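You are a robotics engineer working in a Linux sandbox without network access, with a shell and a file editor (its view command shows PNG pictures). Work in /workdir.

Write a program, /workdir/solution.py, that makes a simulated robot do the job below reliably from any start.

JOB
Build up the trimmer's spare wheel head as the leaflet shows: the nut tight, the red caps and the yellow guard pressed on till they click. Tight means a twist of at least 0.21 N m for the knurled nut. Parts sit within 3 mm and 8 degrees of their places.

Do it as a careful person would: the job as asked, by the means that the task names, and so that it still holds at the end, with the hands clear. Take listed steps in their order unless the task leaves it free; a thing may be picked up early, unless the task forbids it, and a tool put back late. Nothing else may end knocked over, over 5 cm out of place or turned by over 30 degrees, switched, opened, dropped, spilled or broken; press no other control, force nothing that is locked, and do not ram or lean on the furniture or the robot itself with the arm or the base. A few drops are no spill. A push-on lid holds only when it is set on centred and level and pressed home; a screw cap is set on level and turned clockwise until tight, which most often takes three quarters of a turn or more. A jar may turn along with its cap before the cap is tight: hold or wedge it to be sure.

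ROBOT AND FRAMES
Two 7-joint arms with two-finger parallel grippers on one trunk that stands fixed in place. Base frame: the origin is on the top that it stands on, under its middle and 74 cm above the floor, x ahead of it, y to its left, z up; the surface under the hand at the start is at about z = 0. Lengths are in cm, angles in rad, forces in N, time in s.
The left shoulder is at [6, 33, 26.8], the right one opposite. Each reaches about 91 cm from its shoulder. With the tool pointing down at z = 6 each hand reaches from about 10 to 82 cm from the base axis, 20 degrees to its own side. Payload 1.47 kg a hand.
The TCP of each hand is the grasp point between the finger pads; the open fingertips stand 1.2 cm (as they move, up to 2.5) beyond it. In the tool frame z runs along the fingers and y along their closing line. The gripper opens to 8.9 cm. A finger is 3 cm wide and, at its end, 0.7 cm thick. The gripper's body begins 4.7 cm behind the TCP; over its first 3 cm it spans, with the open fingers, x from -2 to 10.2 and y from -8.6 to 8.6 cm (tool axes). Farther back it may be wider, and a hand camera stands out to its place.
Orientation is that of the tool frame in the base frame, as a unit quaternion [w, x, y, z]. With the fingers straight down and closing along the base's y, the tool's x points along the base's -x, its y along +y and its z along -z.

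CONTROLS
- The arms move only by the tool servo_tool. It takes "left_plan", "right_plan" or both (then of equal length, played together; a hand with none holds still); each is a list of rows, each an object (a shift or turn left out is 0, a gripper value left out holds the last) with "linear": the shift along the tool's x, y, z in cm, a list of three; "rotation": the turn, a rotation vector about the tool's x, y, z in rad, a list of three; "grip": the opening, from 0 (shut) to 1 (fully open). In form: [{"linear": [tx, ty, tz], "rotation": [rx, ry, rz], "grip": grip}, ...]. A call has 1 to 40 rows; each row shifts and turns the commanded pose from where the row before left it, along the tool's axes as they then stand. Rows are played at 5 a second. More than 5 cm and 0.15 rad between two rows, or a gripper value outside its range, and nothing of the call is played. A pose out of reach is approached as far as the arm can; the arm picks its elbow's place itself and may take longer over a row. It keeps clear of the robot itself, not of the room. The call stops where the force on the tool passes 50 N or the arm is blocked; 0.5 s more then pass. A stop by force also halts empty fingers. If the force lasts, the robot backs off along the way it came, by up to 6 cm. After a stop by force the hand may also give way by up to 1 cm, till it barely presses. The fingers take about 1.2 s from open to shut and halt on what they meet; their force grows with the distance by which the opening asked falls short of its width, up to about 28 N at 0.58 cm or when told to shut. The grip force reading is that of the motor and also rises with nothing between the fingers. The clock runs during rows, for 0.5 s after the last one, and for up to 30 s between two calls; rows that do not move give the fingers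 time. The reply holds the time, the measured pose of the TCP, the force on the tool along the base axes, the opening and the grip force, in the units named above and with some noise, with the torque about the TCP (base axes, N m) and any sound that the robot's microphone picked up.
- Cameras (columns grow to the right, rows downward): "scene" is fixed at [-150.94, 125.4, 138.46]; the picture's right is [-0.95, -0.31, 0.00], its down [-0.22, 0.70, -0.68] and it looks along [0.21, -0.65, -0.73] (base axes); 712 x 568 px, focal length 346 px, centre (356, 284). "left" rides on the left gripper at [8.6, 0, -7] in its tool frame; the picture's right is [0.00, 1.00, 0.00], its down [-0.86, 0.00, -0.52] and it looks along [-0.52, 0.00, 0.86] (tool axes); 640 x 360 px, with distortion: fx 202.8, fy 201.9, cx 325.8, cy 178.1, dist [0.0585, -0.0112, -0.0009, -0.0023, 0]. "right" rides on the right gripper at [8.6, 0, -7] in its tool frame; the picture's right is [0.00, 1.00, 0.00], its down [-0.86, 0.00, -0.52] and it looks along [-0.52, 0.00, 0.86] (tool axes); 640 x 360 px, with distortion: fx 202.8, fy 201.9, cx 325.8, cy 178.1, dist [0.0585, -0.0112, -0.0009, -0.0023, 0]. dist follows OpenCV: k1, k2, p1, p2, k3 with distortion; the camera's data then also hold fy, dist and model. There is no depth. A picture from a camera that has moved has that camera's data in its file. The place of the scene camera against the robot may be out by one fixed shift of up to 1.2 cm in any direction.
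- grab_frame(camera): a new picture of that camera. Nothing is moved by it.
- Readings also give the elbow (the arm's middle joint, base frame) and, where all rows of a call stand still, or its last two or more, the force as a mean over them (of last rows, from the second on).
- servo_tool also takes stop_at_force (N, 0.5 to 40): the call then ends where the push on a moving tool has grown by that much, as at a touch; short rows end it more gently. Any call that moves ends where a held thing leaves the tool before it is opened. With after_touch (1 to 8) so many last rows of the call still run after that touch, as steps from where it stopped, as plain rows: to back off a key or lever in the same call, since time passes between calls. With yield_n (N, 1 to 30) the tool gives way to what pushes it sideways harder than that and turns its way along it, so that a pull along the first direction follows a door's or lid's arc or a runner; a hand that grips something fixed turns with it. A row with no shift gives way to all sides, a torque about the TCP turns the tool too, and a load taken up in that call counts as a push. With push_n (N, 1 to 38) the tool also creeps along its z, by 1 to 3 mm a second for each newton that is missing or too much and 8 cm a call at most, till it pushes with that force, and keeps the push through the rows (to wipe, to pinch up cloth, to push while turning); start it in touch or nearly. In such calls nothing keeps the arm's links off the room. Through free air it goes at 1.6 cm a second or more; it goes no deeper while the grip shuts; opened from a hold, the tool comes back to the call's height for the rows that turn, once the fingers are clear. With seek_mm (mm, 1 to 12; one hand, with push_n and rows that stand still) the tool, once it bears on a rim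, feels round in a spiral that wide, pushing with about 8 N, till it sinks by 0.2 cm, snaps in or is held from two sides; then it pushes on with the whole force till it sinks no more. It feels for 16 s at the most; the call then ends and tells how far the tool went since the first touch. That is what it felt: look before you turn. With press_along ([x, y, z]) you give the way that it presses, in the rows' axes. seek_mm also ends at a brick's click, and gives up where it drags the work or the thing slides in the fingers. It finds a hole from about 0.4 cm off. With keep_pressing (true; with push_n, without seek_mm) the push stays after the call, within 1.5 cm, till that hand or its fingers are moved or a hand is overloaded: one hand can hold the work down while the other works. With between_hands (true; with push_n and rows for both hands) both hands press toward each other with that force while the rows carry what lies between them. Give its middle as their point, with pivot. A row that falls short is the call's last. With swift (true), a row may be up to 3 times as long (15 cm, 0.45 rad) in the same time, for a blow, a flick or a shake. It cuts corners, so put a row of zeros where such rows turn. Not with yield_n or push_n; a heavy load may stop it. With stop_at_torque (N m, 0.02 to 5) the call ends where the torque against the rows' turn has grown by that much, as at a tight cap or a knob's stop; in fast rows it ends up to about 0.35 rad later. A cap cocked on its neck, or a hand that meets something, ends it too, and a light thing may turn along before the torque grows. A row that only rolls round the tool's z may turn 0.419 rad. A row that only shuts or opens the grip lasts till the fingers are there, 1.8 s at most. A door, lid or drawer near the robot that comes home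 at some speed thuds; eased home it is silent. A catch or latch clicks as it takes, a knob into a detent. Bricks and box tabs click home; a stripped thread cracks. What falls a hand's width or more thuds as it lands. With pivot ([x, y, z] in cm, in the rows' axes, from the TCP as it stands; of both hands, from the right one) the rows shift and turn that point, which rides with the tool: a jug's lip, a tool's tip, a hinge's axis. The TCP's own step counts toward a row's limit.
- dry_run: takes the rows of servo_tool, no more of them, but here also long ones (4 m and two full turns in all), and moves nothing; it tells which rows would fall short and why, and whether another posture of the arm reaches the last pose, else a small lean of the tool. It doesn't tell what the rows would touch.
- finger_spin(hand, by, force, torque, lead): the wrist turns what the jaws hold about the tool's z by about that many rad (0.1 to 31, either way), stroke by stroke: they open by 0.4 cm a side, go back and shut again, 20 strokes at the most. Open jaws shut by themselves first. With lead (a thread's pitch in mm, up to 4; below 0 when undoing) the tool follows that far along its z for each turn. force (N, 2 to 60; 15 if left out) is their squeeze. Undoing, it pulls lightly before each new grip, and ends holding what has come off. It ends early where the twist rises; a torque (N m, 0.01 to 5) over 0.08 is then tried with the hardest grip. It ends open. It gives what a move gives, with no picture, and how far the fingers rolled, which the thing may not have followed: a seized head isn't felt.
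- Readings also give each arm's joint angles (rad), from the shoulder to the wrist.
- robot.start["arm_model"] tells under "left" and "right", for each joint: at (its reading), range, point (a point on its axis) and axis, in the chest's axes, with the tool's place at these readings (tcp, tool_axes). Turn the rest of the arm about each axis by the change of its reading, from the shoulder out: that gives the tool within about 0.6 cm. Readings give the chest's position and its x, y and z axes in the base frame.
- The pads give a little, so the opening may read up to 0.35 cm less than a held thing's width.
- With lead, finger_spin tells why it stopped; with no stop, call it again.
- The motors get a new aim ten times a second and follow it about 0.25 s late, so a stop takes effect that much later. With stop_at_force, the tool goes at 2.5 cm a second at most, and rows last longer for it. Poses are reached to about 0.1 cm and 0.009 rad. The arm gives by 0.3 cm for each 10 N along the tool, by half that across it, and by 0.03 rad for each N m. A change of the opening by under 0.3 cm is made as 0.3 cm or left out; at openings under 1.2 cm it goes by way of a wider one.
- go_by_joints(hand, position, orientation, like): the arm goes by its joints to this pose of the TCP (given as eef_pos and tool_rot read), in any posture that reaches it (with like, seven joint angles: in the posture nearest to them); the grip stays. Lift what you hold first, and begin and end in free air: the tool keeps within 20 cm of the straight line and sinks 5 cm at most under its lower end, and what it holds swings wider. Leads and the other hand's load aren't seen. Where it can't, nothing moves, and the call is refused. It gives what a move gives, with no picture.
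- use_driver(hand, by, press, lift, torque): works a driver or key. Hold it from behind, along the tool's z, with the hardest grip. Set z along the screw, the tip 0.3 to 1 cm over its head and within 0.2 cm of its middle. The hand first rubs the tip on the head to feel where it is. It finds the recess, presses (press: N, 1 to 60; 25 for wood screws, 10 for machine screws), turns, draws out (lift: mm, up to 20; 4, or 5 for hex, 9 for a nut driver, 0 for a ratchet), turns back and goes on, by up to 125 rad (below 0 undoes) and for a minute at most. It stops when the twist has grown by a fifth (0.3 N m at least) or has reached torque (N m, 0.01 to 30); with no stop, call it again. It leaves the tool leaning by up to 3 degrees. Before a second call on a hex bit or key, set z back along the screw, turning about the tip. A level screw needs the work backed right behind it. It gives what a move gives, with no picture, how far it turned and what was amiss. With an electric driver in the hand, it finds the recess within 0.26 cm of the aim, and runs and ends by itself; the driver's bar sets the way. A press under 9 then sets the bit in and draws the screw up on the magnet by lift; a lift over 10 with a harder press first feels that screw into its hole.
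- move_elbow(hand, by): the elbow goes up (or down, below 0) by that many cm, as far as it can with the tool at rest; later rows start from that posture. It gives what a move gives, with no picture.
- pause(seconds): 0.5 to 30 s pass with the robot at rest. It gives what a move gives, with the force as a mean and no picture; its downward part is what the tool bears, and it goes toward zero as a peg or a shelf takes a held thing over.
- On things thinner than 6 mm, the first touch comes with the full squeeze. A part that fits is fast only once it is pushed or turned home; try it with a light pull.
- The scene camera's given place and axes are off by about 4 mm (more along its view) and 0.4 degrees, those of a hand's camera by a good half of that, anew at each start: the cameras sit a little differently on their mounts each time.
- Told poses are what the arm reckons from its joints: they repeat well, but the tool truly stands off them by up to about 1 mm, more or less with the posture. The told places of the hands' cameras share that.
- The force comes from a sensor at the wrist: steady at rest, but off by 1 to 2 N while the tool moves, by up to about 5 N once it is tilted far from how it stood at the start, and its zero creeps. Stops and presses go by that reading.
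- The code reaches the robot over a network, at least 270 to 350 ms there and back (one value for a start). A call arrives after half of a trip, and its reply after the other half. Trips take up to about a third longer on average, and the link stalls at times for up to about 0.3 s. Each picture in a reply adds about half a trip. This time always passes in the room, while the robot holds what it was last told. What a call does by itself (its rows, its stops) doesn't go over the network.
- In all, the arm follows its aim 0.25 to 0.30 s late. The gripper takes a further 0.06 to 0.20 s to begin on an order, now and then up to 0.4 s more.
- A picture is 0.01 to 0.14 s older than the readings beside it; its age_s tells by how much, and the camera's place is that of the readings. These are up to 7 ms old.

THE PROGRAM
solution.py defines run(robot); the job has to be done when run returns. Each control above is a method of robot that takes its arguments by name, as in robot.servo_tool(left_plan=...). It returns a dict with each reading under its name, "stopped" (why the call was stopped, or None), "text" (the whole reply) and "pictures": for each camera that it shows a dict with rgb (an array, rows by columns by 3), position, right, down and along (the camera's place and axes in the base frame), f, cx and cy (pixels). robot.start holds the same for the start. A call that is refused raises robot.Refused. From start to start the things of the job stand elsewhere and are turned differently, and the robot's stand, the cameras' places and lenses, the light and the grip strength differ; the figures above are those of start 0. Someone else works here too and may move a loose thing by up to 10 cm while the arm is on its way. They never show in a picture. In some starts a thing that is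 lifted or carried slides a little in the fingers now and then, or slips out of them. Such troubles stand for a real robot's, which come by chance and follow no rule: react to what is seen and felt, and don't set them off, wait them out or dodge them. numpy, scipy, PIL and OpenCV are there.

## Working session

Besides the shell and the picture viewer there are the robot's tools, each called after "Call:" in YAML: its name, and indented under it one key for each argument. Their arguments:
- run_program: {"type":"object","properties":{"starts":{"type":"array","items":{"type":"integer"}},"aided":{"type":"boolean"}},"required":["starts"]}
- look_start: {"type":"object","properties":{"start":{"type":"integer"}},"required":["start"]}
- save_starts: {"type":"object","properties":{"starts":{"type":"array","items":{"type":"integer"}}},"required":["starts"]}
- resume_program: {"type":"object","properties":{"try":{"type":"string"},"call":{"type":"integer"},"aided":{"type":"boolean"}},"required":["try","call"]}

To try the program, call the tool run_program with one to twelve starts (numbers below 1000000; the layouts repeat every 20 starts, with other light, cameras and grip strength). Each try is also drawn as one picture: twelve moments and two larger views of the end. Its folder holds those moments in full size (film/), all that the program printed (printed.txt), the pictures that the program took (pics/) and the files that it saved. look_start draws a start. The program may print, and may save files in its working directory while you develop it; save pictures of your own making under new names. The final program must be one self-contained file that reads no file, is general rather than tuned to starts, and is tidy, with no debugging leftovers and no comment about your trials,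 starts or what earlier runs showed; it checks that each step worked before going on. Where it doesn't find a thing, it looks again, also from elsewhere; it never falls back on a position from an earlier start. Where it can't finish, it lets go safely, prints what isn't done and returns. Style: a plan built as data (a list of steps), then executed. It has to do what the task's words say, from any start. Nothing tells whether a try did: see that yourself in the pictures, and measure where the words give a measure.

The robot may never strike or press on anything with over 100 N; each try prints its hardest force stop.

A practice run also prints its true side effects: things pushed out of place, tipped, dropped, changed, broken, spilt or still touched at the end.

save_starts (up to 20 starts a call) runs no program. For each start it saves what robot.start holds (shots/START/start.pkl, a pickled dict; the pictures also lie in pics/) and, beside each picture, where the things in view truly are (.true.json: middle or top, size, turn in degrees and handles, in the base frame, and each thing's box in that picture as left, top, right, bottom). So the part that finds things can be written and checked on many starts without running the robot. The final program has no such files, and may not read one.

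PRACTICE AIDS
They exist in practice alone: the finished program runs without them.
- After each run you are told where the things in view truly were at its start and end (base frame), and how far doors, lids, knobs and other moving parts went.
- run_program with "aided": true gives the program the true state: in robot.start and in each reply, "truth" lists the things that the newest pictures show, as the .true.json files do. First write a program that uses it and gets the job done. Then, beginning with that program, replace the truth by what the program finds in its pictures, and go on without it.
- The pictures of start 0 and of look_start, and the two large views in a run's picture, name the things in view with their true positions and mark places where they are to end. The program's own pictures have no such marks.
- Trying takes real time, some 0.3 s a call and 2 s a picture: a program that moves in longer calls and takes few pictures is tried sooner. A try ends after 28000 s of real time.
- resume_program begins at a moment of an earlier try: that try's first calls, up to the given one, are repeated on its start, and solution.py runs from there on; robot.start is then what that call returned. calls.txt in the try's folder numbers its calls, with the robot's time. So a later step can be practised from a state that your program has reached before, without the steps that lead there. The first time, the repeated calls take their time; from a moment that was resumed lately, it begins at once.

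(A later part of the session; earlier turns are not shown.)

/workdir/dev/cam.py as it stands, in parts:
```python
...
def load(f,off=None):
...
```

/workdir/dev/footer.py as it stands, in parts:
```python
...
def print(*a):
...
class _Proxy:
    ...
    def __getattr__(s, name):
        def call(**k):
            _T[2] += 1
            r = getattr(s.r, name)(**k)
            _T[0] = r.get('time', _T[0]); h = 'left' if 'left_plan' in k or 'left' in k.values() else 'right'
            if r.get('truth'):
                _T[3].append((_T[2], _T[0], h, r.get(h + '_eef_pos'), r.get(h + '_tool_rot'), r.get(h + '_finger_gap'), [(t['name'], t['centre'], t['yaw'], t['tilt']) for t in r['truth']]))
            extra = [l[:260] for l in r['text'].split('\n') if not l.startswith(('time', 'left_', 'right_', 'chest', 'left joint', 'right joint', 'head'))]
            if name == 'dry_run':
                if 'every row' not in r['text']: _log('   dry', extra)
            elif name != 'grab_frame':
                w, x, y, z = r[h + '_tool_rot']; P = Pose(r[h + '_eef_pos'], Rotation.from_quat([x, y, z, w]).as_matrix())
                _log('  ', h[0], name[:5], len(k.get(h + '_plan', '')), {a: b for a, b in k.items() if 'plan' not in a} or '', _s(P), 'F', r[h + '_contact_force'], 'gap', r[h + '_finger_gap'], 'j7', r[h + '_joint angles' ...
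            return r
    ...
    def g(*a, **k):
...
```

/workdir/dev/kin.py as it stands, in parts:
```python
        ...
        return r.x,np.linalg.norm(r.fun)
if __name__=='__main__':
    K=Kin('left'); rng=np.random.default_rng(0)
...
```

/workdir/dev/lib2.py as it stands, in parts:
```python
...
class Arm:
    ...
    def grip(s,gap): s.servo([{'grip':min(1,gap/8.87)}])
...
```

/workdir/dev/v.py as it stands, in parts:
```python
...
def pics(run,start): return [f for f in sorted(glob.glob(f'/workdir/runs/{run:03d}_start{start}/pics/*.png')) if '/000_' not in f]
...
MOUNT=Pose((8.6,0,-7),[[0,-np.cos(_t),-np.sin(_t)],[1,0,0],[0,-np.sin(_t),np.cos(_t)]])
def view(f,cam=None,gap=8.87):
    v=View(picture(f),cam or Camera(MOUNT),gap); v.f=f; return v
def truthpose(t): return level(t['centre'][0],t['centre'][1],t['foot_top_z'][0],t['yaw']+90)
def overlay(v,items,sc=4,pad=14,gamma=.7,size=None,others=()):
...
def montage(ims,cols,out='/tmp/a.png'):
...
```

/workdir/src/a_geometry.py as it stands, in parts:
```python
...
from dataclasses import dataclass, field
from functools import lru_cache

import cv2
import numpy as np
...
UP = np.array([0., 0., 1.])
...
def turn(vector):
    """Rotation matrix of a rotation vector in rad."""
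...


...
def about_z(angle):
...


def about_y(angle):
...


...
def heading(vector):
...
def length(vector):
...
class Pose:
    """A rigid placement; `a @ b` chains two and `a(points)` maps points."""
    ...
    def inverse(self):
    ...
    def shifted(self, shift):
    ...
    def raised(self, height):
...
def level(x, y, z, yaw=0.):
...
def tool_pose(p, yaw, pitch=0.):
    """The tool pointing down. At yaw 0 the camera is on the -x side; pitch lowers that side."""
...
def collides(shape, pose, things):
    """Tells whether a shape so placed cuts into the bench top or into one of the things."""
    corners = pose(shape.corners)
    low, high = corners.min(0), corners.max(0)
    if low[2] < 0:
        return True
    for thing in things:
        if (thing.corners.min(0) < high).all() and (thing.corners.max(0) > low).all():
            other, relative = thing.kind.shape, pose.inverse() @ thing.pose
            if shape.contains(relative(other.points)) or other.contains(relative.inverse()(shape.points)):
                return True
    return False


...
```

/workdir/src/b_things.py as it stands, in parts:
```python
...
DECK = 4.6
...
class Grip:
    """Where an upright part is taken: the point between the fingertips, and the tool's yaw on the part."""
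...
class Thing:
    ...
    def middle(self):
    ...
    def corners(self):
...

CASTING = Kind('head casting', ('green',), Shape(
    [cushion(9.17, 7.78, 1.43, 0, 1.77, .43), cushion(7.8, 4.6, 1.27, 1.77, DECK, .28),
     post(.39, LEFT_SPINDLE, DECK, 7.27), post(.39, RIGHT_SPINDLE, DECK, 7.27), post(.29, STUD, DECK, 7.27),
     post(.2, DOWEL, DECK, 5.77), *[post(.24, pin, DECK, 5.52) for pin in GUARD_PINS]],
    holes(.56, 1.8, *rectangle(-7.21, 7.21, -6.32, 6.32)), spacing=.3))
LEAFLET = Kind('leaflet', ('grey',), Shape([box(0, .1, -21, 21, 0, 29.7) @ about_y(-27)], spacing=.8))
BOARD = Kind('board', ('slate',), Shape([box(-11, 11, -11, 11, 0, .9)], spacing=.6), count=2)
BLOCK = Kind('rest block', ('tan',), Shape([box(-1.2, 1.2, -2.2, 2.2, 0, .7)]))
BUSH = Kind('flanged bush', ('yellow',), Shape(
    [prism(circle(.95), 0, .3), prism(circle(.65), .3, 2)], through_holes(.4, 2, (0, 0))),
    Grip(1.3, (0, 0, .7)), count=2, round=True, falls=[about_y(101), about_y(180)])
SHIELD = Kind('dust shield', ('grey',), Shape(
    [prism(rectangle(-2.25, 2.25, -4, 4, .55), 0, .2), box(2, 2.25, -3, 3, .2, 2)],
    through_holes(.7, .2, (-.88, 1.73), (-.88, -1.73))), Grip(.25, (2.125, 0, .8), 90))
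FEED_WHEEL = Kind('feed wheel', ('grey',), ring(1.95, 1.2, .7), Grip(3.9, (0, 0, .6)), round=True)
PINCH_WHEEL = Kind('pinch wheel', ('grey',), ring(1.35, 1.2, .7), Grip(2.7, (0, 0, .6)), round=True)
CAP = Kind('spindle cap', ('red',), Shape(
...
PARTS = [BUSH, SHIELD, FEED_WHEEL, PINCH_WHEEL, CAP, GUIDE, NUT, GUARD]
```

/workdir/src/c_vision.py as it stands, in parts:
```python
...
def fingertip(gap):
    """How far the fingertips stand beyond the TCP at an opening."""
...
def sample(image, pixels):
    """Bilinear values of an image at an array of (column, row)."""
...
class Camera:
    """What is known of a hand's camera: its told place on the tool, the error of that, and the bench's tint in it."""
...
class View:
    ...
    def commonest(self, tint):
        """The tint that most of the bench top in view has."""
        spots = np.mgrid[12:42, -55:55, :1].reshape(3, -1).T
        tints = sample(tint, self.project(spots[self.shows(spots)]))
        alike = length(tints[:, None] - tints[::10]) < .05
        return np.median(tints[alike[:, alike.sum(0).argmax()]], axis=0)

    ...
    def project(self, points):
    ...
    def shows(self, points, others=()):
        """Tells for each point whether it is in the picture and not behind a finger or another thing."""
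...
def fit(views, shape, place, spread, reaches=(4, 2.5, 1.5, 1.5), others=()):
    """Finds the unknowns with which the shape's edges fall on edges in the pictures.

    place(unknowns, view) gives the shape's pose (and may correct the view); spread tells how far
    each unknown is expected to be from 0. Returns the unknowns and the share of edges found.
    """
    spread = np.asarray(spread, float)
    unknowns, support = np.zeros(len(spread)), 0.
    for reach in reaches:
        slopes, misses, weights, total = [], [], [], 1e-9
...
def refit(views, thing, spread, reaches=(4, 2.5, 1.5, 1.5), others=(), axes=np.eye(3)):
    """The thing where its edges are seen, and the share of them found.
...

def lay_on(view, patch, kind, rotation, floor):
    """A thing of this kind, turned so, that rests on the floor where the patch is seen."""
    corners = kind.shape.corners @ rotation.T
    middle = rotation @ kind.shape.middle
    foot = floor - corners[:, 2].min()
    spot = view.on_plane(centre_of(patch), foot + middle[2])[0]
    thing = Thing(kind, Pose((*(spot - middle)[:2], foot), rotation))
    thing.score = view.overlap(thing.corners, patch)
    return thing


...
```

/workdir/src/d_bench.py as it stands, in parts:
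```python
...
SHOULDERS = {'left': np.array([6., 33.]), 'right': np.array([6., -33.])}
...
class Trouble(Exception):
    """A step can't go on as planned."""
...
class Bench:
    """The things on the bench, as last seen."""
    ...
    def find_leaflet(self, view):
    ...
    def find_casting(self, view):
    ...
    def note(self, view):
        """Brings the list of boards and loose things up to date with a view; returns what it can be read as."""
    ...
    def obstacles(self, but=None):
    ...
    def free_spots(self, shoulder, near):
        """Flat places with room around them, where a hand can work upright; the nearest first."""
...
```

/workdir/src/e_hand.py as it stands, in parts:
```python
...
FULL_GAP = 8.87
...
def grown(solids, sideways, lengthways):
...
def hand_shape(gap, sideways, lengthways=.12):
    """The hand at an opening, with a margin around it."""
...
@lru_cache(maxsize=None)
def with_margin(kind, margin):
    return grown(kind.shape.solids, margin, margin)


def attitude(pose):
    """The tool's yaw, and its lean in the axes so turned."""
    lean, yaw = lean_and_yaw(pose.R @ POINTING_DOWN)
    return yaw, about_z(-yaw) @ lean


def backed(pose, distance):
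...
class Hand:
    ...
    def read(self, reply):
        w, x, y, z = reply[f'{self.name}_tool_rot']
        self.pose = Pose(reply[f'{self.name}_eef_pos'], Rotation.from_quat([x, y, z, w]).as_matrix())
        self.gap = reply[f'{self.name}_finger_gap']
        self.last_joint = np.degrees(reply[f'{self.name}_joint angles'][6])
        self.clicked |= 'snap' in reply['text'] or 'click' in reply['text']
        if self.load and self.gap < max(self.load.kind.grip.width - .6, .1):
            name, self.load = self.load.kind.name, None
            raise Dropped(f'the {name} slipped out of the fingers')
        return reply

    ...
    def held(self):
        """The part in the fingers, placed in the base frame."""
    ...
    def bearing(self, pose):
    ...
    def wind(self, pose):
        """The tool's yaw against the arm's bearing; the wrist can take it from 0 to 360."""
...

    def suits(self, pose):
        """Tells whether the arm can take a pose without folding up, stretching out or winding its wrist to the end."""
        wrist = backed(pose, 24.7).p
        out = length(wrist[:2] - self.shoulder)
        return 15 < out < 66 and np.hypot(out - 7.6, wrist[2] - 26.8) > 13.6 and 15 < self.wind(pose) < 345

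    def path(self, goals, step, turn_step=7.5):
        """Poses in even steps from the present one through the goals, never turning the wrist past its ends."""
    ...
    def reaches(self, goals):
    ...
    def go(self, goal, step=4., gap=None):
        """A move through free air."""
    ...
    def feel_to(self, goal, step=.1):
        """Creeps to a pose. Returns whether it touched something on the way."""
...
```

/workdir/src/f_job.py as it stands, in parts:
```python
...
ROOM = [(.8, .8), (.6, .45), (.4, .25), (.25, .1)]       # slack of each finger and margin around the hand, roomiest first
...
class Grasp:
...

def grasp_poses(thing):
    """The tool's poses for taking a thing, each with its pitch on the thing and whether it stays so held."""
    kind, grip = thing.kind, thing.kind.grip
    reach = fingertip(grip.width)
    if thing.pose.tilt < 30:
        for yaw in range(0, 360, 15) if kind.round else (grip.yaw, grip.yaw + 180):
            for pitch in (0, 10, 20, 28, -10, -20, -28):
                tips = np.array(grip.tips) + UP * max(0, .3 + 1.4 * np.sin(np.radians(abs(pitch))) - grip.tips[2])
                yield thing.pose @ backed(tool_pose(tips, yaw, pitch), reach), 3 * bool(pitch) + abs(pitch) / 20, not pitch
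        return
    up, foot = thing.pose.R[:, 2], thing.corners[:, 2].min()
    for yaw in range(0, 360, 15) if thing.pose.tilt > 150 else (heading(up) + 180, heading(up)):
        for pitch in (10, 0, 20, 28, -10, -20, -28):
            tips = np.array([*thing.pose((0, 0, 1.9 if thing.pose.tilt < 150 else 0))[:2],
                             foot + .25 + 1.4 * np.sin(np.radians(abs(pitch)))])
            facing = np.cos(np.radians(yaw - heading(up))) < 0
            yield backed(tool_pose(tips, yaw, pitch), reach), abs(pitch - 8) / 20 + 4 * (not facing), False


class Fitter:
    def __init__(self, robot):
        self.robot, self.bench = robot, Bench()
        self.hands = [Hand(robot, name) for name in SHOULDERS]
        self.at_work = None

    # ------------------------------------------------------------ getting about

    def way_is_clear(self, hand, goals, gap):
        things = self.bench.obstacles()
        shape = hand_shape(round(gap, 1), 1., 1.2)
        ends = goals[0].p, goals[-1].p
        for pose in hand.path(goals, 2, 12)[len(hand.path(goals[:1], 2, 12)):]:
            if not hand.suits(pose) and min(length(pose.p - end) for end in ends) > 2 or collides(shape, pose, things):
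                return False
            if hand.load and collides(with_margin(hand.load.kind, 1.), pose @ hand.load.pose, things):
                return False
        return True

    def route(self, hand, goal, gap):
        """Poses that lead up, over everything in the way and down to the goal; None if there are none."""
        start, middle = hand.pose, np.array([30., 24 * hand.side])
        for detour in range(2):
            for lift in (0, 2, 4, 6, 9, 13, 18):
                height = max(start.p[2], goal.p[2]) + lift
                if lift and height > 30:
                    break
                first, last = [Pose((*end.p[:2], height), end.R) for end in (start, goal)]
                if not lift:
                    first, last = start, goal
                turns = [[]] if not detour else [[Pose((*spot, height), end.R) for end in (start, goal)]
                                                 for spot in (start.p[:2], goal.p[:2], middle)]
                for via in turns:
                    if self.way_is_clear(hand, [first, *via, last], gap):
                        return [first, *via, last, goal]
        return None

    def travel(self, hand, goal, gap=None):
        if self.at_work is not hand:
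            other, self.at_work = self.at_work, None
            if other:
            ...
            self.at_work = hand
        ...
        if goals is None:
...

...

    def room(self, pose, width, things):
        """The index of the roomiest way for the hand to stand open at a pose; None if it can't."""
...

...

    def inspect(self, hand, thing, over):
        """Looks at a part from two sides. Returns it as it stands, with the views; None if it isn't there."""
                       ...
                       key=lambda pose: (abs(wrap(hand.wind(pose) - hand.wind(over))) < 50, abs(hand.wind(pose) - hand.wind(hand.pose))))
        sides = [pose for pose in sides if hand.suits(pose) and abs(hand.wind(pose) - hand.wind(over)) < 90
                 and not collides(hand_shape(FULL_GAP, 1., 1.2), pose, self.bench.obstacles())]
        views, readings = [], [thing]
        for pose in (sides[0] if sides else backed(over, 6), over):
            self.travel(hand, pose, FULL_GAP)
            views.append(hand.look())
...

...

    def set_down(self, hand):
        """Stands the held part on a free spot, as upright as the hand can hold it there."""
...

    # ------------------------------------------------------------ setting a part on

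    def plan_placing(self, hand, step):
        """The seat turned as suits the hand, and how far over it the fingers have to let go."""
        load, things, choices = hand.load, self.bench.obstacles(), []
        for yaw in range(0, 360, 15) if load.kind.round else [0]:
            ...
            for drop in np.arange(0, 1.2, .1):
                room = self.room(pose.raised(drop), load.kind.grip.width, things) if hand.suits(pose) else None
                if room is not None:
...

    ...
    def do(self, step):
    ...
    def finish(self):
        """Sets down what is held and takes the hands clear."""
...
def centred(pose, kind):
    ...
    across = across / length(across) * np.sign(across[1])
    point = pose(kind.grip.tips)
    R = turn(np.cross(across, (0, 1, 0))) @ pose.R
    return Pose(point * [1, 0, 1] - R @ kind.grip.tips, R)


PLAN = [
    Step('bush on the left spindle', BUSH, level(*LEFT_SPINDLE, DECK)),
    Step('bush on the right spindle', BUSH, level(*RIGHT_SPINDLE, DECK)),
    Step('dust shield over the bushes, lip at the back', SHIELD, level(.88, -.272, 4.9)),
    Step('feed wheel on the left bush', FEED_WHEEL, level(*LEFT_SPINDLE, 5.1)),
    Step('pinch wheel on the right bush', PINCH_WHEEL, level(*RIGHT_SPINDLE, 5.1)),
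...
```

View /tmp/a.png

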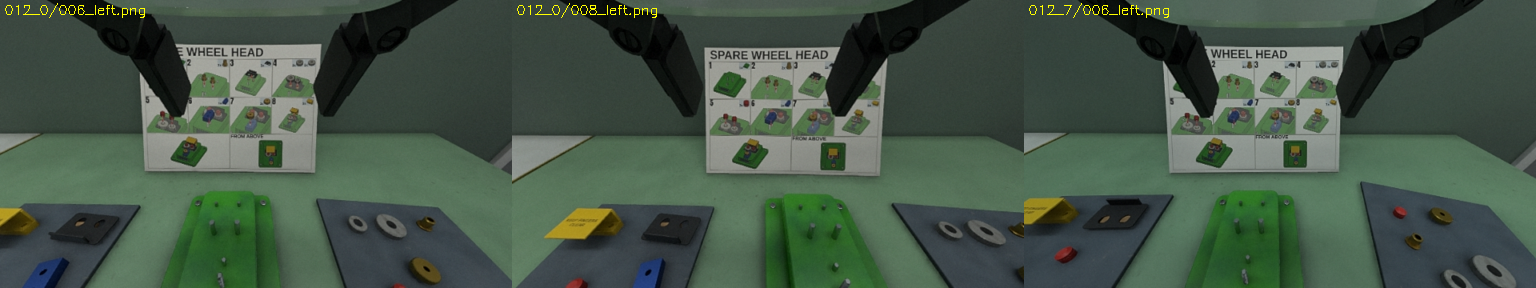

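```bash
cd /workdir; python - <<'E'
s=open('src/c_vision.py').read()
s=s.replace('''        """The tint that most of the bench top in view has."""
        spots = np.mgrid[12:42, -55:55, :1].reshape(3, -1).T
        tints = sample(tint, self.project(spots[self.shows(spots)]))
''','''        """The commonest pale green tint at the bench's height."""
        spots = np.mgrid[12:50, -55:55, :1].reshape(3, -1).T
        tints = sample(tint, self.project(spots[self.shows(spots)]))
        tints = tints[length(tints - (-.26, -.22)) < .2]
''')
open('src/c_vision.py','w').write(s)
s=open('src/e_hand.py').read()
s=s.replace('''    def suits(self, pose):''','''    def swung(self, pose, position):
        """The pose taken to another position, with the wrist wound the same."""
        return Pose(position, about_z(self.bearing(Pose(position)) - self.bearing(pose)) @ pose.R)

    def suits(self, pose):''')
open('src/e_hand.py','w').write(s)
s=open('src/f_job.py').read()
s=s.replace("[[Pose((*spot, height), end.R) for end in (start, goal)]","[[hand.swung(end, (*spot, height)) for end in (start, goal)]")
s=s.replace('''        sides = [pose for pose in sides if hand.suits(pose) and abs(hand.wind(pose) - hand.wind(over)) < 90
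                 and not collides(hand_shape(FULL_GAP, 1., 1.2), pose, self.bench.obstacles())]
        views, readings = [], [thing]
        for pose in (sides[0] if sides else backed(over, 6), over):
''','''        side = next((pose for pose in sides if hand.suits(pose) and abs(hand.wind(pose) - hand.wind(over)) < 90
                     and self.way_is_clear(hand, [pose, over], FULL_GAP) and self.route(hand, pose, FULL_GAP)), backed(over, 6))
        views, readings = [], [thing]
        for pose in (side, over):
''')
s=s.replace("[len(hand.path(goals[:1], 2, 12)):]","[len(hand.path(goals[:1], 2, 12)) - 1:]")
open('src/f_job.py','w').write(s)
E
cat > dev/fake.py <<'E'
# planner test without physics or pictures:  fake.py first step [seed]
import sys,json,glob,time,numpy as np
for _f in sorted(glob.glob('/workdir/src/[a-z]_*.py')): exec(compile(open(_f).read(),_f,'exec'))
np.set_printoptions(precision=1,suppress=True,linewidth=200)
KN={k.name:k for k in PARTS}; KN['spare feed wheel']=FEED_WHEEL; KN['spare pinch wheel']=PINCH_WHEEL
class Fake:
    class Refused(Exception): pass
    def __init__(s):
        s.P={'left':tool_pose((31,24,26),0),'right':tool_pose((29,-48,24),-90)}; s.g={'left':8.87,'right':8.87}; s.t=0; s.width=0; s.floorstop=None; s.n=0
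        s.start=s.rep(); s.start['pictures']={h:dict(position=[0,0,0],right=[1,0,0],down=[0,1,0],along=[0,0,1]) for h in s.P}
    def rep(s,st=None):
        r={'text':'snap rose to the torque every row is in reach','stopped':st}
        for h,P in s.P.items():
            x,y,z,w=Rotation.from_matrix(P.R).as_quat(); wind=(attitude(P)[0]-heading(P.p[:2]-SHOULDERS[h]))%360
            r.update({h+'_eef_pos':P.p,h+'_tool_rot':[w,x,y,z],h+'_finger_gap':s.g[h],h+'_joint angles':[0]*6+[np.radians(wind-180)*(1 if h=='left' else -1)],h+'_contact_force':[0,0,0]})
        return r
    def servo_tool(s,**k):
        h='left' if 'left_plan' in k else 'right'; s.n+=1
        for r in k[h+'_plan']:
            assert length(np.array(r.get('linear',[0,0,0])))<=5 and length(np.array(r.get('rotation',[0,0,0])))<=.15
            s.P[h]=s.P[h]@Pose(r.get('linear',[0,0,0]),turn(r.get('rotation',[0,0,0]))); s.t+=.2
            if 'grip' in r: s.g[h]=max(r['grip']*8.87,s.width)
        s.t+=.9; return s.rep()
    def dry_run(s,**k): return s.rep()
    def finger_spin(s,**k): return s.rep()
def world(L,rng=None):
    T=json.load(open(f'/workdir/runs/{8+L//10:03d}_start{L}/truth.json')); B=Bench()
    for t in T:
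        c=t['centre']; P=level(c[0],c[1],t['foot_top_z'][0],t['yaw']+90); n=t['name']
        if n=='head casting': B.casting=Thing(CASTING,P)
        elif 'leaflet' in n: B.leaflet=Thing(LEAFLET,P@Pose((-9.3,0,0)))
        elif n in('wheel board','guard board'):
            B.boards.append(Thing(BOARD,P))
            if n[0]=='g': B.loose.append(Thing(BLOCK,P@Pose((5.8,-4.5,.9))))
        elif n in KN:
            if t['tilt']>90: P=P@Pose((-1,0,.93),about_y(101))
            elif t['tilt']: P=P.raised(.7)
            B.loose.append(Thing(KN[n],P))
    return B
class V:
    pass
def setup(L,rng=None):
    R=Fake(); F=Fitter(R); F.bench=world(L); F.at_work=F.hands[0]; F.ev=[]
    F.bench.note=lambda v:[]
    for h in F.hands: h.look=lambda:V()
    F.best_reading=lambda views,readings,*a:readings[0]
    globals()['refit']=lambda views,thing,*a,**k:(Thing(thing.kind,thing.pose),1.)
    V.fill=lambda s,t:1.
    co=F.close_on
    def close_on(hand,thing,grasp,views):
        R.width=thing.kind.grip.width; y,l=attitude(grasp.pose); r=co(hand,thing,grasp,views)
        F.ev.append(f"{hand.name[0]}:{thing.kind.name.split()[-1 if 'wheel' not in thing.kind.name else 0]}"+(f"/p{-np.degrees(l[1]):.0f}" if abs(l[1])>.01 else '')+(f"/s{(grasp.gap-R.width)/2:.2f}" if grasp.gap-R.width<1.5 else '')+('' if r else '!')); return r
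    F.close_on=close_on
    rel=Hand.release
    for h in F.hands:
        def release(slack,h=h):
            R.width=0; t=rel(h,slack)
            if t.pose.p[2]<3: F.ev.append(f"down{t.pose.p[:2]}t{t.pose.tilt:.0f}w{h.wind(h.pose):.0f}")
            return t
        h.release=release
    return R,F
if __name__=='__main__':
  for L in range(int(sys.argv[1]),20,int(sys.argv[2])):
    R,F=setup(L); t0=time.time()
    if len(sys.argv)>3:
        pp=F.plan_placing
        def p2(h,s):
            r=pp(h,s); F.ev.append(f"[y{attitude(r[0]@h.load.pose.inverse())[0]:.0f} d{r[1]:.1f} s{r[2]}]"); return r
        F.plan_placing=p2
    try:
        for st in PLAN: F.do(st)
        F.finish()
    except Trouble as e: F.ev.append('TROUBLE '+str(e))
    print(L,f'sim{R.t:.0f} n{R.n} cpu{time.time()-t0:.0f}',' '.join(F.ev),flush=True)
E
export OMP_NUM_THREADS=1 OPENBLAS_NUM_THREADS=1; timeout 500 python dev/fake.py 0 20 v; (timeout 500 python dev/fake.py 1 2 >/tmp/o1 2>&1 & timeout 500 python dev/fake.py 2 2 > /tmp/o0 2>&1; wait); cat /tmp/o0 /tmp/o1
```

```text
0 sim369 n165 cpu5 r:bush [y-120 d0.0 s0.4] l:bush/p-20/s0.40 down[16. 10.]t0w44 l:bush [y120 d0.0 s0.4] l:shield/s0.60 [y-90 d0.0 s0.4] r:feed [y-120 d1.1 s0.4] r:pinch [y-90 d0.5 s0.4] l:cap [y120 d0.0 s0.4] r:cap [y-105 d0.0 s0.4] l:guide [y180 d0.0 s0.4] r:nut [y-120 d0.0 s0.4] l:guard [y180 d0.0 s0.4]
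2 sim391 n177 cpu6 l:bush/s0.40 r:bush l:shield r:feed/p-10 down[ 24. -14.]t0w316 r:feed r:pinch r:cap l:cap l:guide/p28/s0.40 down[14.  0.]t0w137 l:guide r:nut l:guard
4 sim373 n165 cpu5 l:bush r:bush l:shield r:feed r:pinch r:cap l:cap l:guide/p20/s0.60 down[26. 52.]t0w136 l:guide r:nut l:guard
6 sim97 n37 cpu0 r:bush TROUBLE the flanged bush could not be taken
8 sim361 n167 cpu5 l:bush r:bush l:shield r:feed r:pinch r:cap l:cap l:guide/p-20/s0.60 down[26. 52.]t0w89 l:guide/s0.60 r:nut l:guard
10 sim496 n237 cpu6 r:bush l:bush/p-10 down[28. 46.]t0w44 l:bush l:shield r:feed/p10 down[ 32. -20.]t0w180 r:feed r:pinch r:cap/p20/s0.60 down[ 30. -24.]t0w180 l:cap/p-20/s0.60 down[28. 46.]t0w44 r:cap l:cap l:guide/p10 down[28. 46.]t0w180 l:guide/s0.60 r:nut/p-10 down[ 32. -28.]t0w316 r:nut l:guard
12 sim359 n167 cpu4 r:bush l:bush l:shield r:feed r:pinch/s0.60 r:cap l:cap l:guide/p10 down[30. 24.]t0w180 l:guide r:nut l:guard
14 sim151 n62 cpu2 r:bush l:bush/p-20/s0.40 down[32. 38.]t0w44 l:bush TROUBLE the dust shield could not be taken
16 sim97 n37 cpu0 r:bush TROUBLE the flanged bush could not be taken
18 sim120 n47 cpu1 r:bush/p10 down[ 30. -42.]t0w224 r:bush TROUBLE the flanged bush could not be taken
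1 sim391 n181 cpu5 l:bush/p-10 down[30. 42.]t0w44 r:bush l:bush l:shield r:feed r:pinch r:cap l:cap l:guide r:nut/p-10 down[ 32. -32.]t0w316 r:nut l:guard
3 sim467 n221 cpu6 l:bush r:bush/p-20/s0.40 down[ 32. -32.]t0w316 r:bush l:shield r:feed/p10 down[ 32. -30.]t0w180 r:feed r:pinch r:cap/p10 down[ 32. -30.]t0w224 l:cap/p10/s0.60 down[28. 48.]t0w180 r:cap l:cap l:guide/p20/s0.60 down[28. 48.]t0w180 l:guide r:nut l:guard
5 sim392 n179 cpu5 r:bush l:bush l:shield r:feed r:pinch r:cap/p10 down[ 32. -36.]t0w269 l:cap r:cap l:guide r:nut/p-10 down[ 32. -32.]t0w316 r:nut l:guard
7 sim14 n7 cpu184 l:bush/p-20/s0.40 TROUBLE no place to set the flanged bush down
9 sim353 n161 cpu5 r:bush l:bush/p-20/s0.40 down[16. 10.]t0w44 l:bush l:shield r:feed r:pinch r:cap l:cap l:guide r:nut l:guard
11 sim478 n221 cpu6 l:bush r:bush l:shield r:feed/p10 down[ 30. -42.]t0w180 r:feed r:pinch l:cap/p20/s0.60 down[28. 48.]t0w180 r:cap/p-10 down[ 28. -20.]t0w316 l:cap r:cap l:guide/p20/s0.60 down[28. 48.]t0w137 l:guide r:nut/p10 down[ 30. -24.]t0w180 r:nut l:guard
13 sim451 n213 cpu6 l:bush r:bush l:shield r:feed/p10 down[ 32. -38.]t0w180 r:feed r:pinch l:cap/p-20/s0.60 down[30. 42.]t0w44 r:cap/p-20/s0.60 down[ 32. -38.]t0w316 l:cap r:cap l:guide/p-10 down[30. 42.]t0w45 l:guide r:nut l:guard
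15 sim365 n165 cpu6 l:bush r:bush/p-10 down[ 40. -18.]t0w315 r:bush l:shield/s0.40 r:feed r:pinch r:cap l:cap l:guide r:nut l:guard
17 sim388 n179 cpu5 r:bush l:bush/p-10 down[16. 10.]t0w44 l:bush l:shield r:feed r:pinch l:cap r:cap l:guide/p10 down[26. 52.]t0w180 l:guide r:nut l:guard
19 sim397 n183 cpu6 l:bush r:bush/p-10 down[ 32. -30.]t0w316 r:bush l:shield r:feed r:pinch r:cap l:cap l:guide/p10 down[28. 52.]t0w136 l:guide r:nut l:guard
```

```bash
cd /workdir; python - <<'E'
s=open('src/a_geometry.py').read()
s=s.replace('''cuts into the bench top or into one of the things."""''','''cuts into one of the things."""''').replace("    if low[2] < 0:\n        return True\n","")
open('src/a_geometry.py','w').write(s)
s=open('src/b_things.py').read()
s=s.replace("Grip(3.9, (0, 0, .6))","Grip(3.9, (.8, 0, .5))").replace("Grip(2.7, (0, 0, .6))","Grip(2.7, (.8, 0, .5))")
open('src/b_things.py','w').write(s)
s=open('src/e_hand.py').read()
s=s.replace('''def attitude(pose):''','''def lowest(pose, gap):
    return pose(hand_shape(round(gap, 1), 0., 0.).corners)[:, 2].min()


def attitude(pose):''')
open('src/e_hand.py','w').write(s)
s=open('src/f_job.py').read()
a=s.index('def grasp_poses'); b=s.index('class Fitter')
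s=s[:a]+'''def grasp_poses(thing):
    """The tool's poses for taking a thing, each with its cost and whether the thing can go on as so held."""
    kind, grip = thing.kind, thing.kind.grip
    reach, up, foot = fingertip(grip.width), thing.pose.R[:, 2], thing.corners[:, 2].min()
    for pitch in (0, 10, 20, 28, -10, -20, -28):
        least = .27 + 1.52 * np.sin(np.radians(abs(pitch)))
        if thing.pose.tilt < 30:
            for yaw in range(0, 360, 15) if kind.round else (grip.yaw, grip.yaw + 180):
                tips = about_z(yaw * kind.round) @ (*grip.tips[:2], max(grip.tips[2], least))
                cost = 3 * bool(pitch) + abs(pitch) / 20 + .5 * (pitch < 0)
                yield thing.pose @ backed(tool_pose(tips, yaw, pitch), reach), cost, not pitch
        else:
            for yaw in range(0, 360, 15) if thing.pose.tilt > 150 else (heading(up) + 180, heading(up)):
                tips = (*thing.pose((0, 0, 1.9 if thing.pose.tilt < 150 else 0))[:2], foot + least)
                facing = np.cos(np.radians(yaw - heading(up))) < 0
                yield backed(tool_pose(tips, yaw, pitch), reach), abs(pitch - 4) / 20 + 4 * (not facing), False


'''+s[b:]
a=s.index('    def way_is_clear'); b=s.index('    def travel(')
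s=s[:a]+'''    def way_is_clear(self, hand, goals, gap, margin=1.):
        """Tells whether the hand and its load pass from the first pose through the others without a touch."""
        things, shape = self.bench.obstacles(), hand_shape(round(gap, 1), margin, 1.2)
        poses = hand.path(goals, 2, 12)[len(hand.path(goals[:1], 2, 12)) - 1:]
        if not all(hand.suits(pose, lenient=True) and lowest(pose, gap) > 1.2 for pose in poses):
            return False
        return not any(collides(shape, pose, things) or hand.load and collides(with_margin(hand.load.kind), pose @ hand.load.pose, things)
                       for pose in [poses[-1], *poses])

    def route(self, hand, goal, gap):
        """Poses that lead up, over everything in the way and down to the goal; None if there are none."""
        start, ways = hand.pose, []
        for lift in (0, 2, 4, 7, 11, 16):
            height = min(max(start.p[2], goal.p[2]) + lift, max(28, start.p[2]))
            first, last = [Pose((*end.p[:2], height), end.R) if lift else end for end in (start, goal)]
            ways.append((lift, [first, last]))
            for cost, spot in ((8, start.p[:2]), (8, goal.p[:2]), (12, (32, 24 * hand.side))):
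                ways.append((lift + cost, [first, *[hand.swung(end, (*spot, height)) for end in (start, goal)], last]))
        for margin in (1., .25):
            for _, way in sorted(ways, key=lambda way: way[0]):
                if self.way_is_clear(hand, way, gap, margin):
                    return way + [goal]
        return None

'''+s[b:]
a=s.index('    def room('); b=s.index('    def inspect(')
s=s[:a]+'''    def room(self, pose, width, floor, but=None):
        """The index of the roomiest way for the hand to stand open at a pose; None if it can't."""
        things = [thing for thing in self.bench.obstacles(but) if thing.corners[:, 2].max() > floor + .25]
        if lowest(pose, width) > floor + .15:
            for index, (slack, margin) in enumerate(ROOM):
                if not collides(hand_shape(round(width + 2 * slack, 1), margin), pose, things):
                    return index
        return None

    def plan_grasp(self, hand, thing):
        width, grasps = thing.kind.grip.width, []
        for pose, cost, final in grasp_poses(thing):
            if hand.suits(pose) and not (grasps and cost > min(grasp.cost for grasp in grasps) + 3):
                room = self.room(pose, width, thing.corners[:, 2].min(), but=thing)
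                if room is not None:
                    cost += room * room * .3 + abs(hand.wind(pose) - hand.wind(hand.pose)) / 200 + abs(hand.wind(pose) - 180) / 300
                    grasps.append(Grasp(pose, width + 2 * ROOM[room][0], final, cost))
        for grasp in sorted(grasps, key=lambda grasp: grasp.cost)[:25]:
            way = self.route(hand, backed(grasp.pose, 6), grasp.gap)
            if way and hand.reaches(way + [grasp.pose]):
                return grasp
        return None

'''+s[b:]
a=s.index('    def set_down('); b=s.index('    # ------------------------------------------------------------ setting a part on')
s=s[:a]+'''    def resting_poses(self, hand):
        """Poses of the tool at which the held part stands on a free spot, the most upright first."""
        load, up = hand.load, hand.load.pose.R[:, 2]
        upright = np.degrees(np.arctan2(-up[0], -up[2]))
        spots = list(islice(self.bench.free_spots(hand.shoulder, hand.pose.p), 80))
        for pitch in np.linspace(-70 if abs(upright) > 150 else np.clip(upright, -70, 35), 0, 15):
            winds = sorted((90, 60, 270, 300) if pitch < -35 else range(45, 345, 45), key=lambda wind: abs(wind - hand.wind(hand.pose)))
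            for spot, wind in product(spots, winds):
                pose = tool_pose((0, 0, 0), heading(spot[:2] - hand.shoulder) + wind, pitch)
                part = Thing(load.kind, pose @ load.pose)
                pose = pose.shifted(spot - [*part.middle[:2], part.corners[:, 2].min()])
                if lowest(pose, hand.gap) < spot[2] + .16:
                    break
                if hand.suits(pose) and self.room(pose, hand.gap, spot[2]) == 0:
                    yield pose, spot[2]

    def set_down(self, hand):
        """Stands the held part on a free spot, as upright as the hand can hold it there."""
        for pose, floor in islice(self.resting_poses(hand), 40):
            way = self.route(hand, pose.raised(2.5), hand.gap)
            if way and hand.reaches(way + [pose]):
                self.travel(hand, pose.raised(2.5))
                hand.go(pose.raised(.8), .6)
                hand.feel_to(pose.raised(-.4))
                part = hand.release(.8)
                hand.go(backed(hand.pose, 3).raised(3), 1.)
                if part.pose.tilt < 48:
                    part.pose = level(*part.pose.p[:2], floor, part.pose.yaw)
                self.bench.loose.append(part)
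                return
        raise Trouble(f'no place to set the {hand.load.kind.name} down')

'''+s[b:]
s=s.replace("load, things, choices = hand.load, self.bench.obstacles(), []","load, choices = hand.load, []").replace("self.room(pose.raised(drop), load.kind.grip.width, things)","self.room(pose.raised(drop), load.kind.grip.width, DECK)")
s=s.replace('''    point = pose(kind.grip.tips)
    R = turn(np.cross(across, (0, 1, 0))) @ pose.R
    return Pose(point * [1, 0, 1] - R @ kind.grip.tips, R)''','''    point = np.array(kind.grip.tips) * (UP if kind.round else 1)
    R = turn(np.cross(across, (0, 1, 0))) @ pose.R
    return Pose(pose(point) * [1, 0, 1] - R @ point, R)''')
open('src/f_job.py','w').write(s)
s=open('src/e_hand.py').read()
s=s.replace('''def with_margin(kind, margin):
    return grown(kind.shape.solids, margin, margin)''','''def with_margin(kind):
    return grown(kind.shape.solids, .9, .9)''')
s=s.replace('''    def suits(self, pose):''','''    def suits(self, pose, lenient=False):''').replace('''        return 15 < out < 66 and np.hypot(out - 7.6, wrist[2] - 26.8) > 13.6 and 15 < self.wind(pose) < 345''','''        return 15 < out < 66 and np.hypot(out - 7.6, wrist[2] - 26.8) > 13.6 - .3 * lenient and (lenient or 15 < self.wind(pose) < 345)''')
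open('src/e_hand.py','w').write(s)
s=open('src/a_geometry.py').read()
s=s.replace("from functools import lru_cache\n","from functools import lru_cache\nfrom itertools import islice, product\n")
open('src/a_geometry.py','w').write(s)
E
export OMP_NUM_THREADS=1 OPENBLAS_NUM_THREADS=1; timeout 500 python dev/fake.py 0 20 v; (timeout 500 python dev/fake.py 1 2 >/tmp/o1 2>&1 & timeout 500 python dev/fake.py 2 2 > /tmp/o0 2>&1; wait); cat /tmp/o0 /tmp/o1 | sed -E 's/ [lr]:[a-z]+( |$)/ /g; s/ [lr]:[a-z]+( |$)/ /g; s/ [lr]:[a-z]+( |$)/ /g; s/ [lr]:[a-z]+( |$)/ /g'
```

```text
0 sim374 n163 cpu6 r:bush [y-120 d0.0 s0.4] l:bush/p20 down[16. 10.]t0w136 l:bush [y120 d0.0 s0.4] l:shield/s0.60 [y-90 d0.0 s0.4] r:feed [y150 d0.0 s0.4] r:pinch [y-120 d0.0 s0.4] l:cap [y120 d0.0 s0.4] r:cap [y-105 d0.0 s0.4] l:guide [y180 d0.0 s0.4] r:nut [y-120 d0.0 s0.4] l:guard [y180 d0.0 s0.4]
2 sim397 n177 cpu7 l:bush/s0.40 r:feed/p10 down[ 24. -14.]t0w226 l:guide/p28 down[14. -0.]t0w137 
4 sim377 n163 cpu5 l:guide/p20 down[26. 52.]t0w136 
6 sim94 n35 cpu1 TROUBLE the flanged bush could not be taken
8 sim375 n169 cpu5 l:guide/p20 down[26. 52.]t0w269 l:guide/s0.60 
10 sim513 n239 cpu6 l:bush/p10 down[28. 46.]t0w136 r:feed/p20 down[ 32. -20.]t0w225 r:cap/p20 down[ 30. -24.]t0w180 l:cap/p20 down[28. 46.]t0w180 l:guide/p10 down[28. 46.]t0w180 l:guide/s0.60 r:nut/p10 down[ 32. -28.]t0w224 
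12 sim362 n165 cpu4 r:pinch/s0.60 l:guide/p10 down[30. 24.]t0w180 
14 sim152 n62 cpu2 l:bush/p20 down[32. 38.]t0w136 TROUBLE the dust shield could not be taken
16 sim72 n32 cpu3 l:bush/p-28/s0.40 down[ 13.3 -10.6]t64w302 TROUBLE no free way for the left hand
18 sim514 n235 cpu6 r:bush/p10 down[ 30. -42.]t0w224 l:bush/s0.25 down[40.4 43.6]t36w302 r:feed/p20 down[ 30. -42.]t0w180 r:cap/p10 down[ 28. -20.]t0w180 l:cap/p20 down[30. 44.]t0w180 l:guide/p10 down[30. 44.]t0w135 
1 sim403 n181 cpu6 l:bush/p10 down[30. 42.]t0w180 r:nut/p10 down[ 32. -32.]t0w224 
3 sim475 n221 cpu7 r:bush/p20 down[ 32. -32.]t0w224 r:feed/p20 down[ 32. -30.]t0w225 r:cap/p10 down[ 32. -30.]t0w180 l:cap/p10/s0.60 down[28. 48.]t0w180 l:guide/p20 down[28. 48.]t0w180 
5 sim406 n181 cpu5 r:cap/p10 down[ 32. -38.]t0w136 r:nut/p10 down[ 32. -32.]t0w224 
7 sim366 n163 cpu5 l:bush/p20 down[16. 10.]t0w136 
9 sim363 n162 cpu5 l:bush/p20 down[16. 10.]t0w136 
11 sim481 n217 cpu6 r:feed/p20 down[ 30. -42.]t0w180 l:cap/p20 down[28. 48.]t0w180 r:cap/p10 down[ 28. -20.]t0w224 l:guide/p20/s0.60 down[28. 48.]t0w137 r:nut/p10 down[ 30. -24.]t0w180 
13 sim460 n211 cpu5 r:feed/p20 down[ 32. -38.]t0w225 l:cap/p20 down[30. 42.]t0w180 r:cap/p20 down[ 32. -38.]t0w224 l:guide/p-10 down[30. 42.]t0w45 
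15 sim372 n165 cpu5 r:bush/p10 down[ 40. -18.]t0w225 l:shield/s0.40 
17 sim393 n177 cpu5 l:bush/p10 down[16. 10.]t0w91 l:guide/p10 down[26. 52.]t0w180 
19 sim399 n177 cpu4 r:bush/p10 down[ 32. -30.]t0w224 l:guide/p10 down[28. 52.]t0w136 
```

```bash
cd /workdir; cat > /tmp/t.py <<'E'
exec(open('dev/v.py').read())
import pickle
out={}; ims=[]
for s,kind,ks in ((2,SHIELD,(2,3)),(14,SHIELD,(0,2)),(15,SHIELD,(0,2)),(6,BUSH,(2,3)),(16,BUSH,(0,2)),(18,BUSH,(2,3))):
    run=8+s//10; T=json.load(open(f'runs/{run:03d}_start{s}/truth.json')); F=pics(run,s)
    cl=Camera(MOUNT); V=[view(F[k],cl) for k in range(4)]
    B=Bench(); B.find_leaflet(V[1]); B.find_casting(V[0]); R=[]
    t=[t for t in T if t['tilt']>0][0]
    for k in ks: R+=[r for r in B.note(V[k]) if r.kind is kind and length(r.middle[:2]-t['centre'][:2])<2]
    lean=.1 if kind is SHIELD else .01
    fits=[refit([V[k] for k in ks],r,[.3,.3,.2,lean,lean,.1],(6,4,2.5,1.5,1.5)) for r in R]
    th,sup=max(fits,key=lambda f:f[1]); d=np.r_[np.array(t['centre'][:2])-th.middle[:2],t['foot_top_z'][0]-th.corners[:,2].min()]
    print(s,t['centre'],t['yaw'],t['tilt'],th.middle,round(th.pose.yaw),round(th.pose.tilt,1),round(heading(th.pose.R[:,2])),round(sup,2),d)
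    out[s]=(th.pose.p+d,th.pose.R); ims.append(overlay(V[ks[1] if s!=16 else 0],[(kind.shape,th.pose)],pad=40,size=330))
pickle.dump(out,open('dev/odd.pkl','wb')); montage(ims,6)
E
python /tmp/t.py
```

```text
2 [28.4, 38.5, 2.3] -178.0 6 [28.552 38.576  1.85 ] -86 3.9 -111 0.52 [-0.152 -0.076  0.291]
14 [34.5, 21.3, 2.4] 5.0 13 [34.685 21.029  1.573] 93 11.4 101 0.47 [-0.185  0.271  0.844]
15 [37.8, 24.2, 2.4] 13.0 13 [37.923 24.234  2.273] 101 10.4 110 0.55 [-0.123 -0.034  0.101]
6 [18.0, 34.4, 0.8] -63.0 101 [17.876 34.018  0.786] 173 101.0 173 0.61 [ 0.124  0.382 -0.458]
16 [31.5, 14.3, 0.8] 12.0 101 [31.624 14.022  0.711] -89 100.8 -89 0.66 [-0.124  0.278 -0.585]
18 [40.8, 34.3, 0.8] 58.0 101 [40.981 33.596  0.816] 2 101.1 2 0.51 [-0.181  0.704 -0.486]
```

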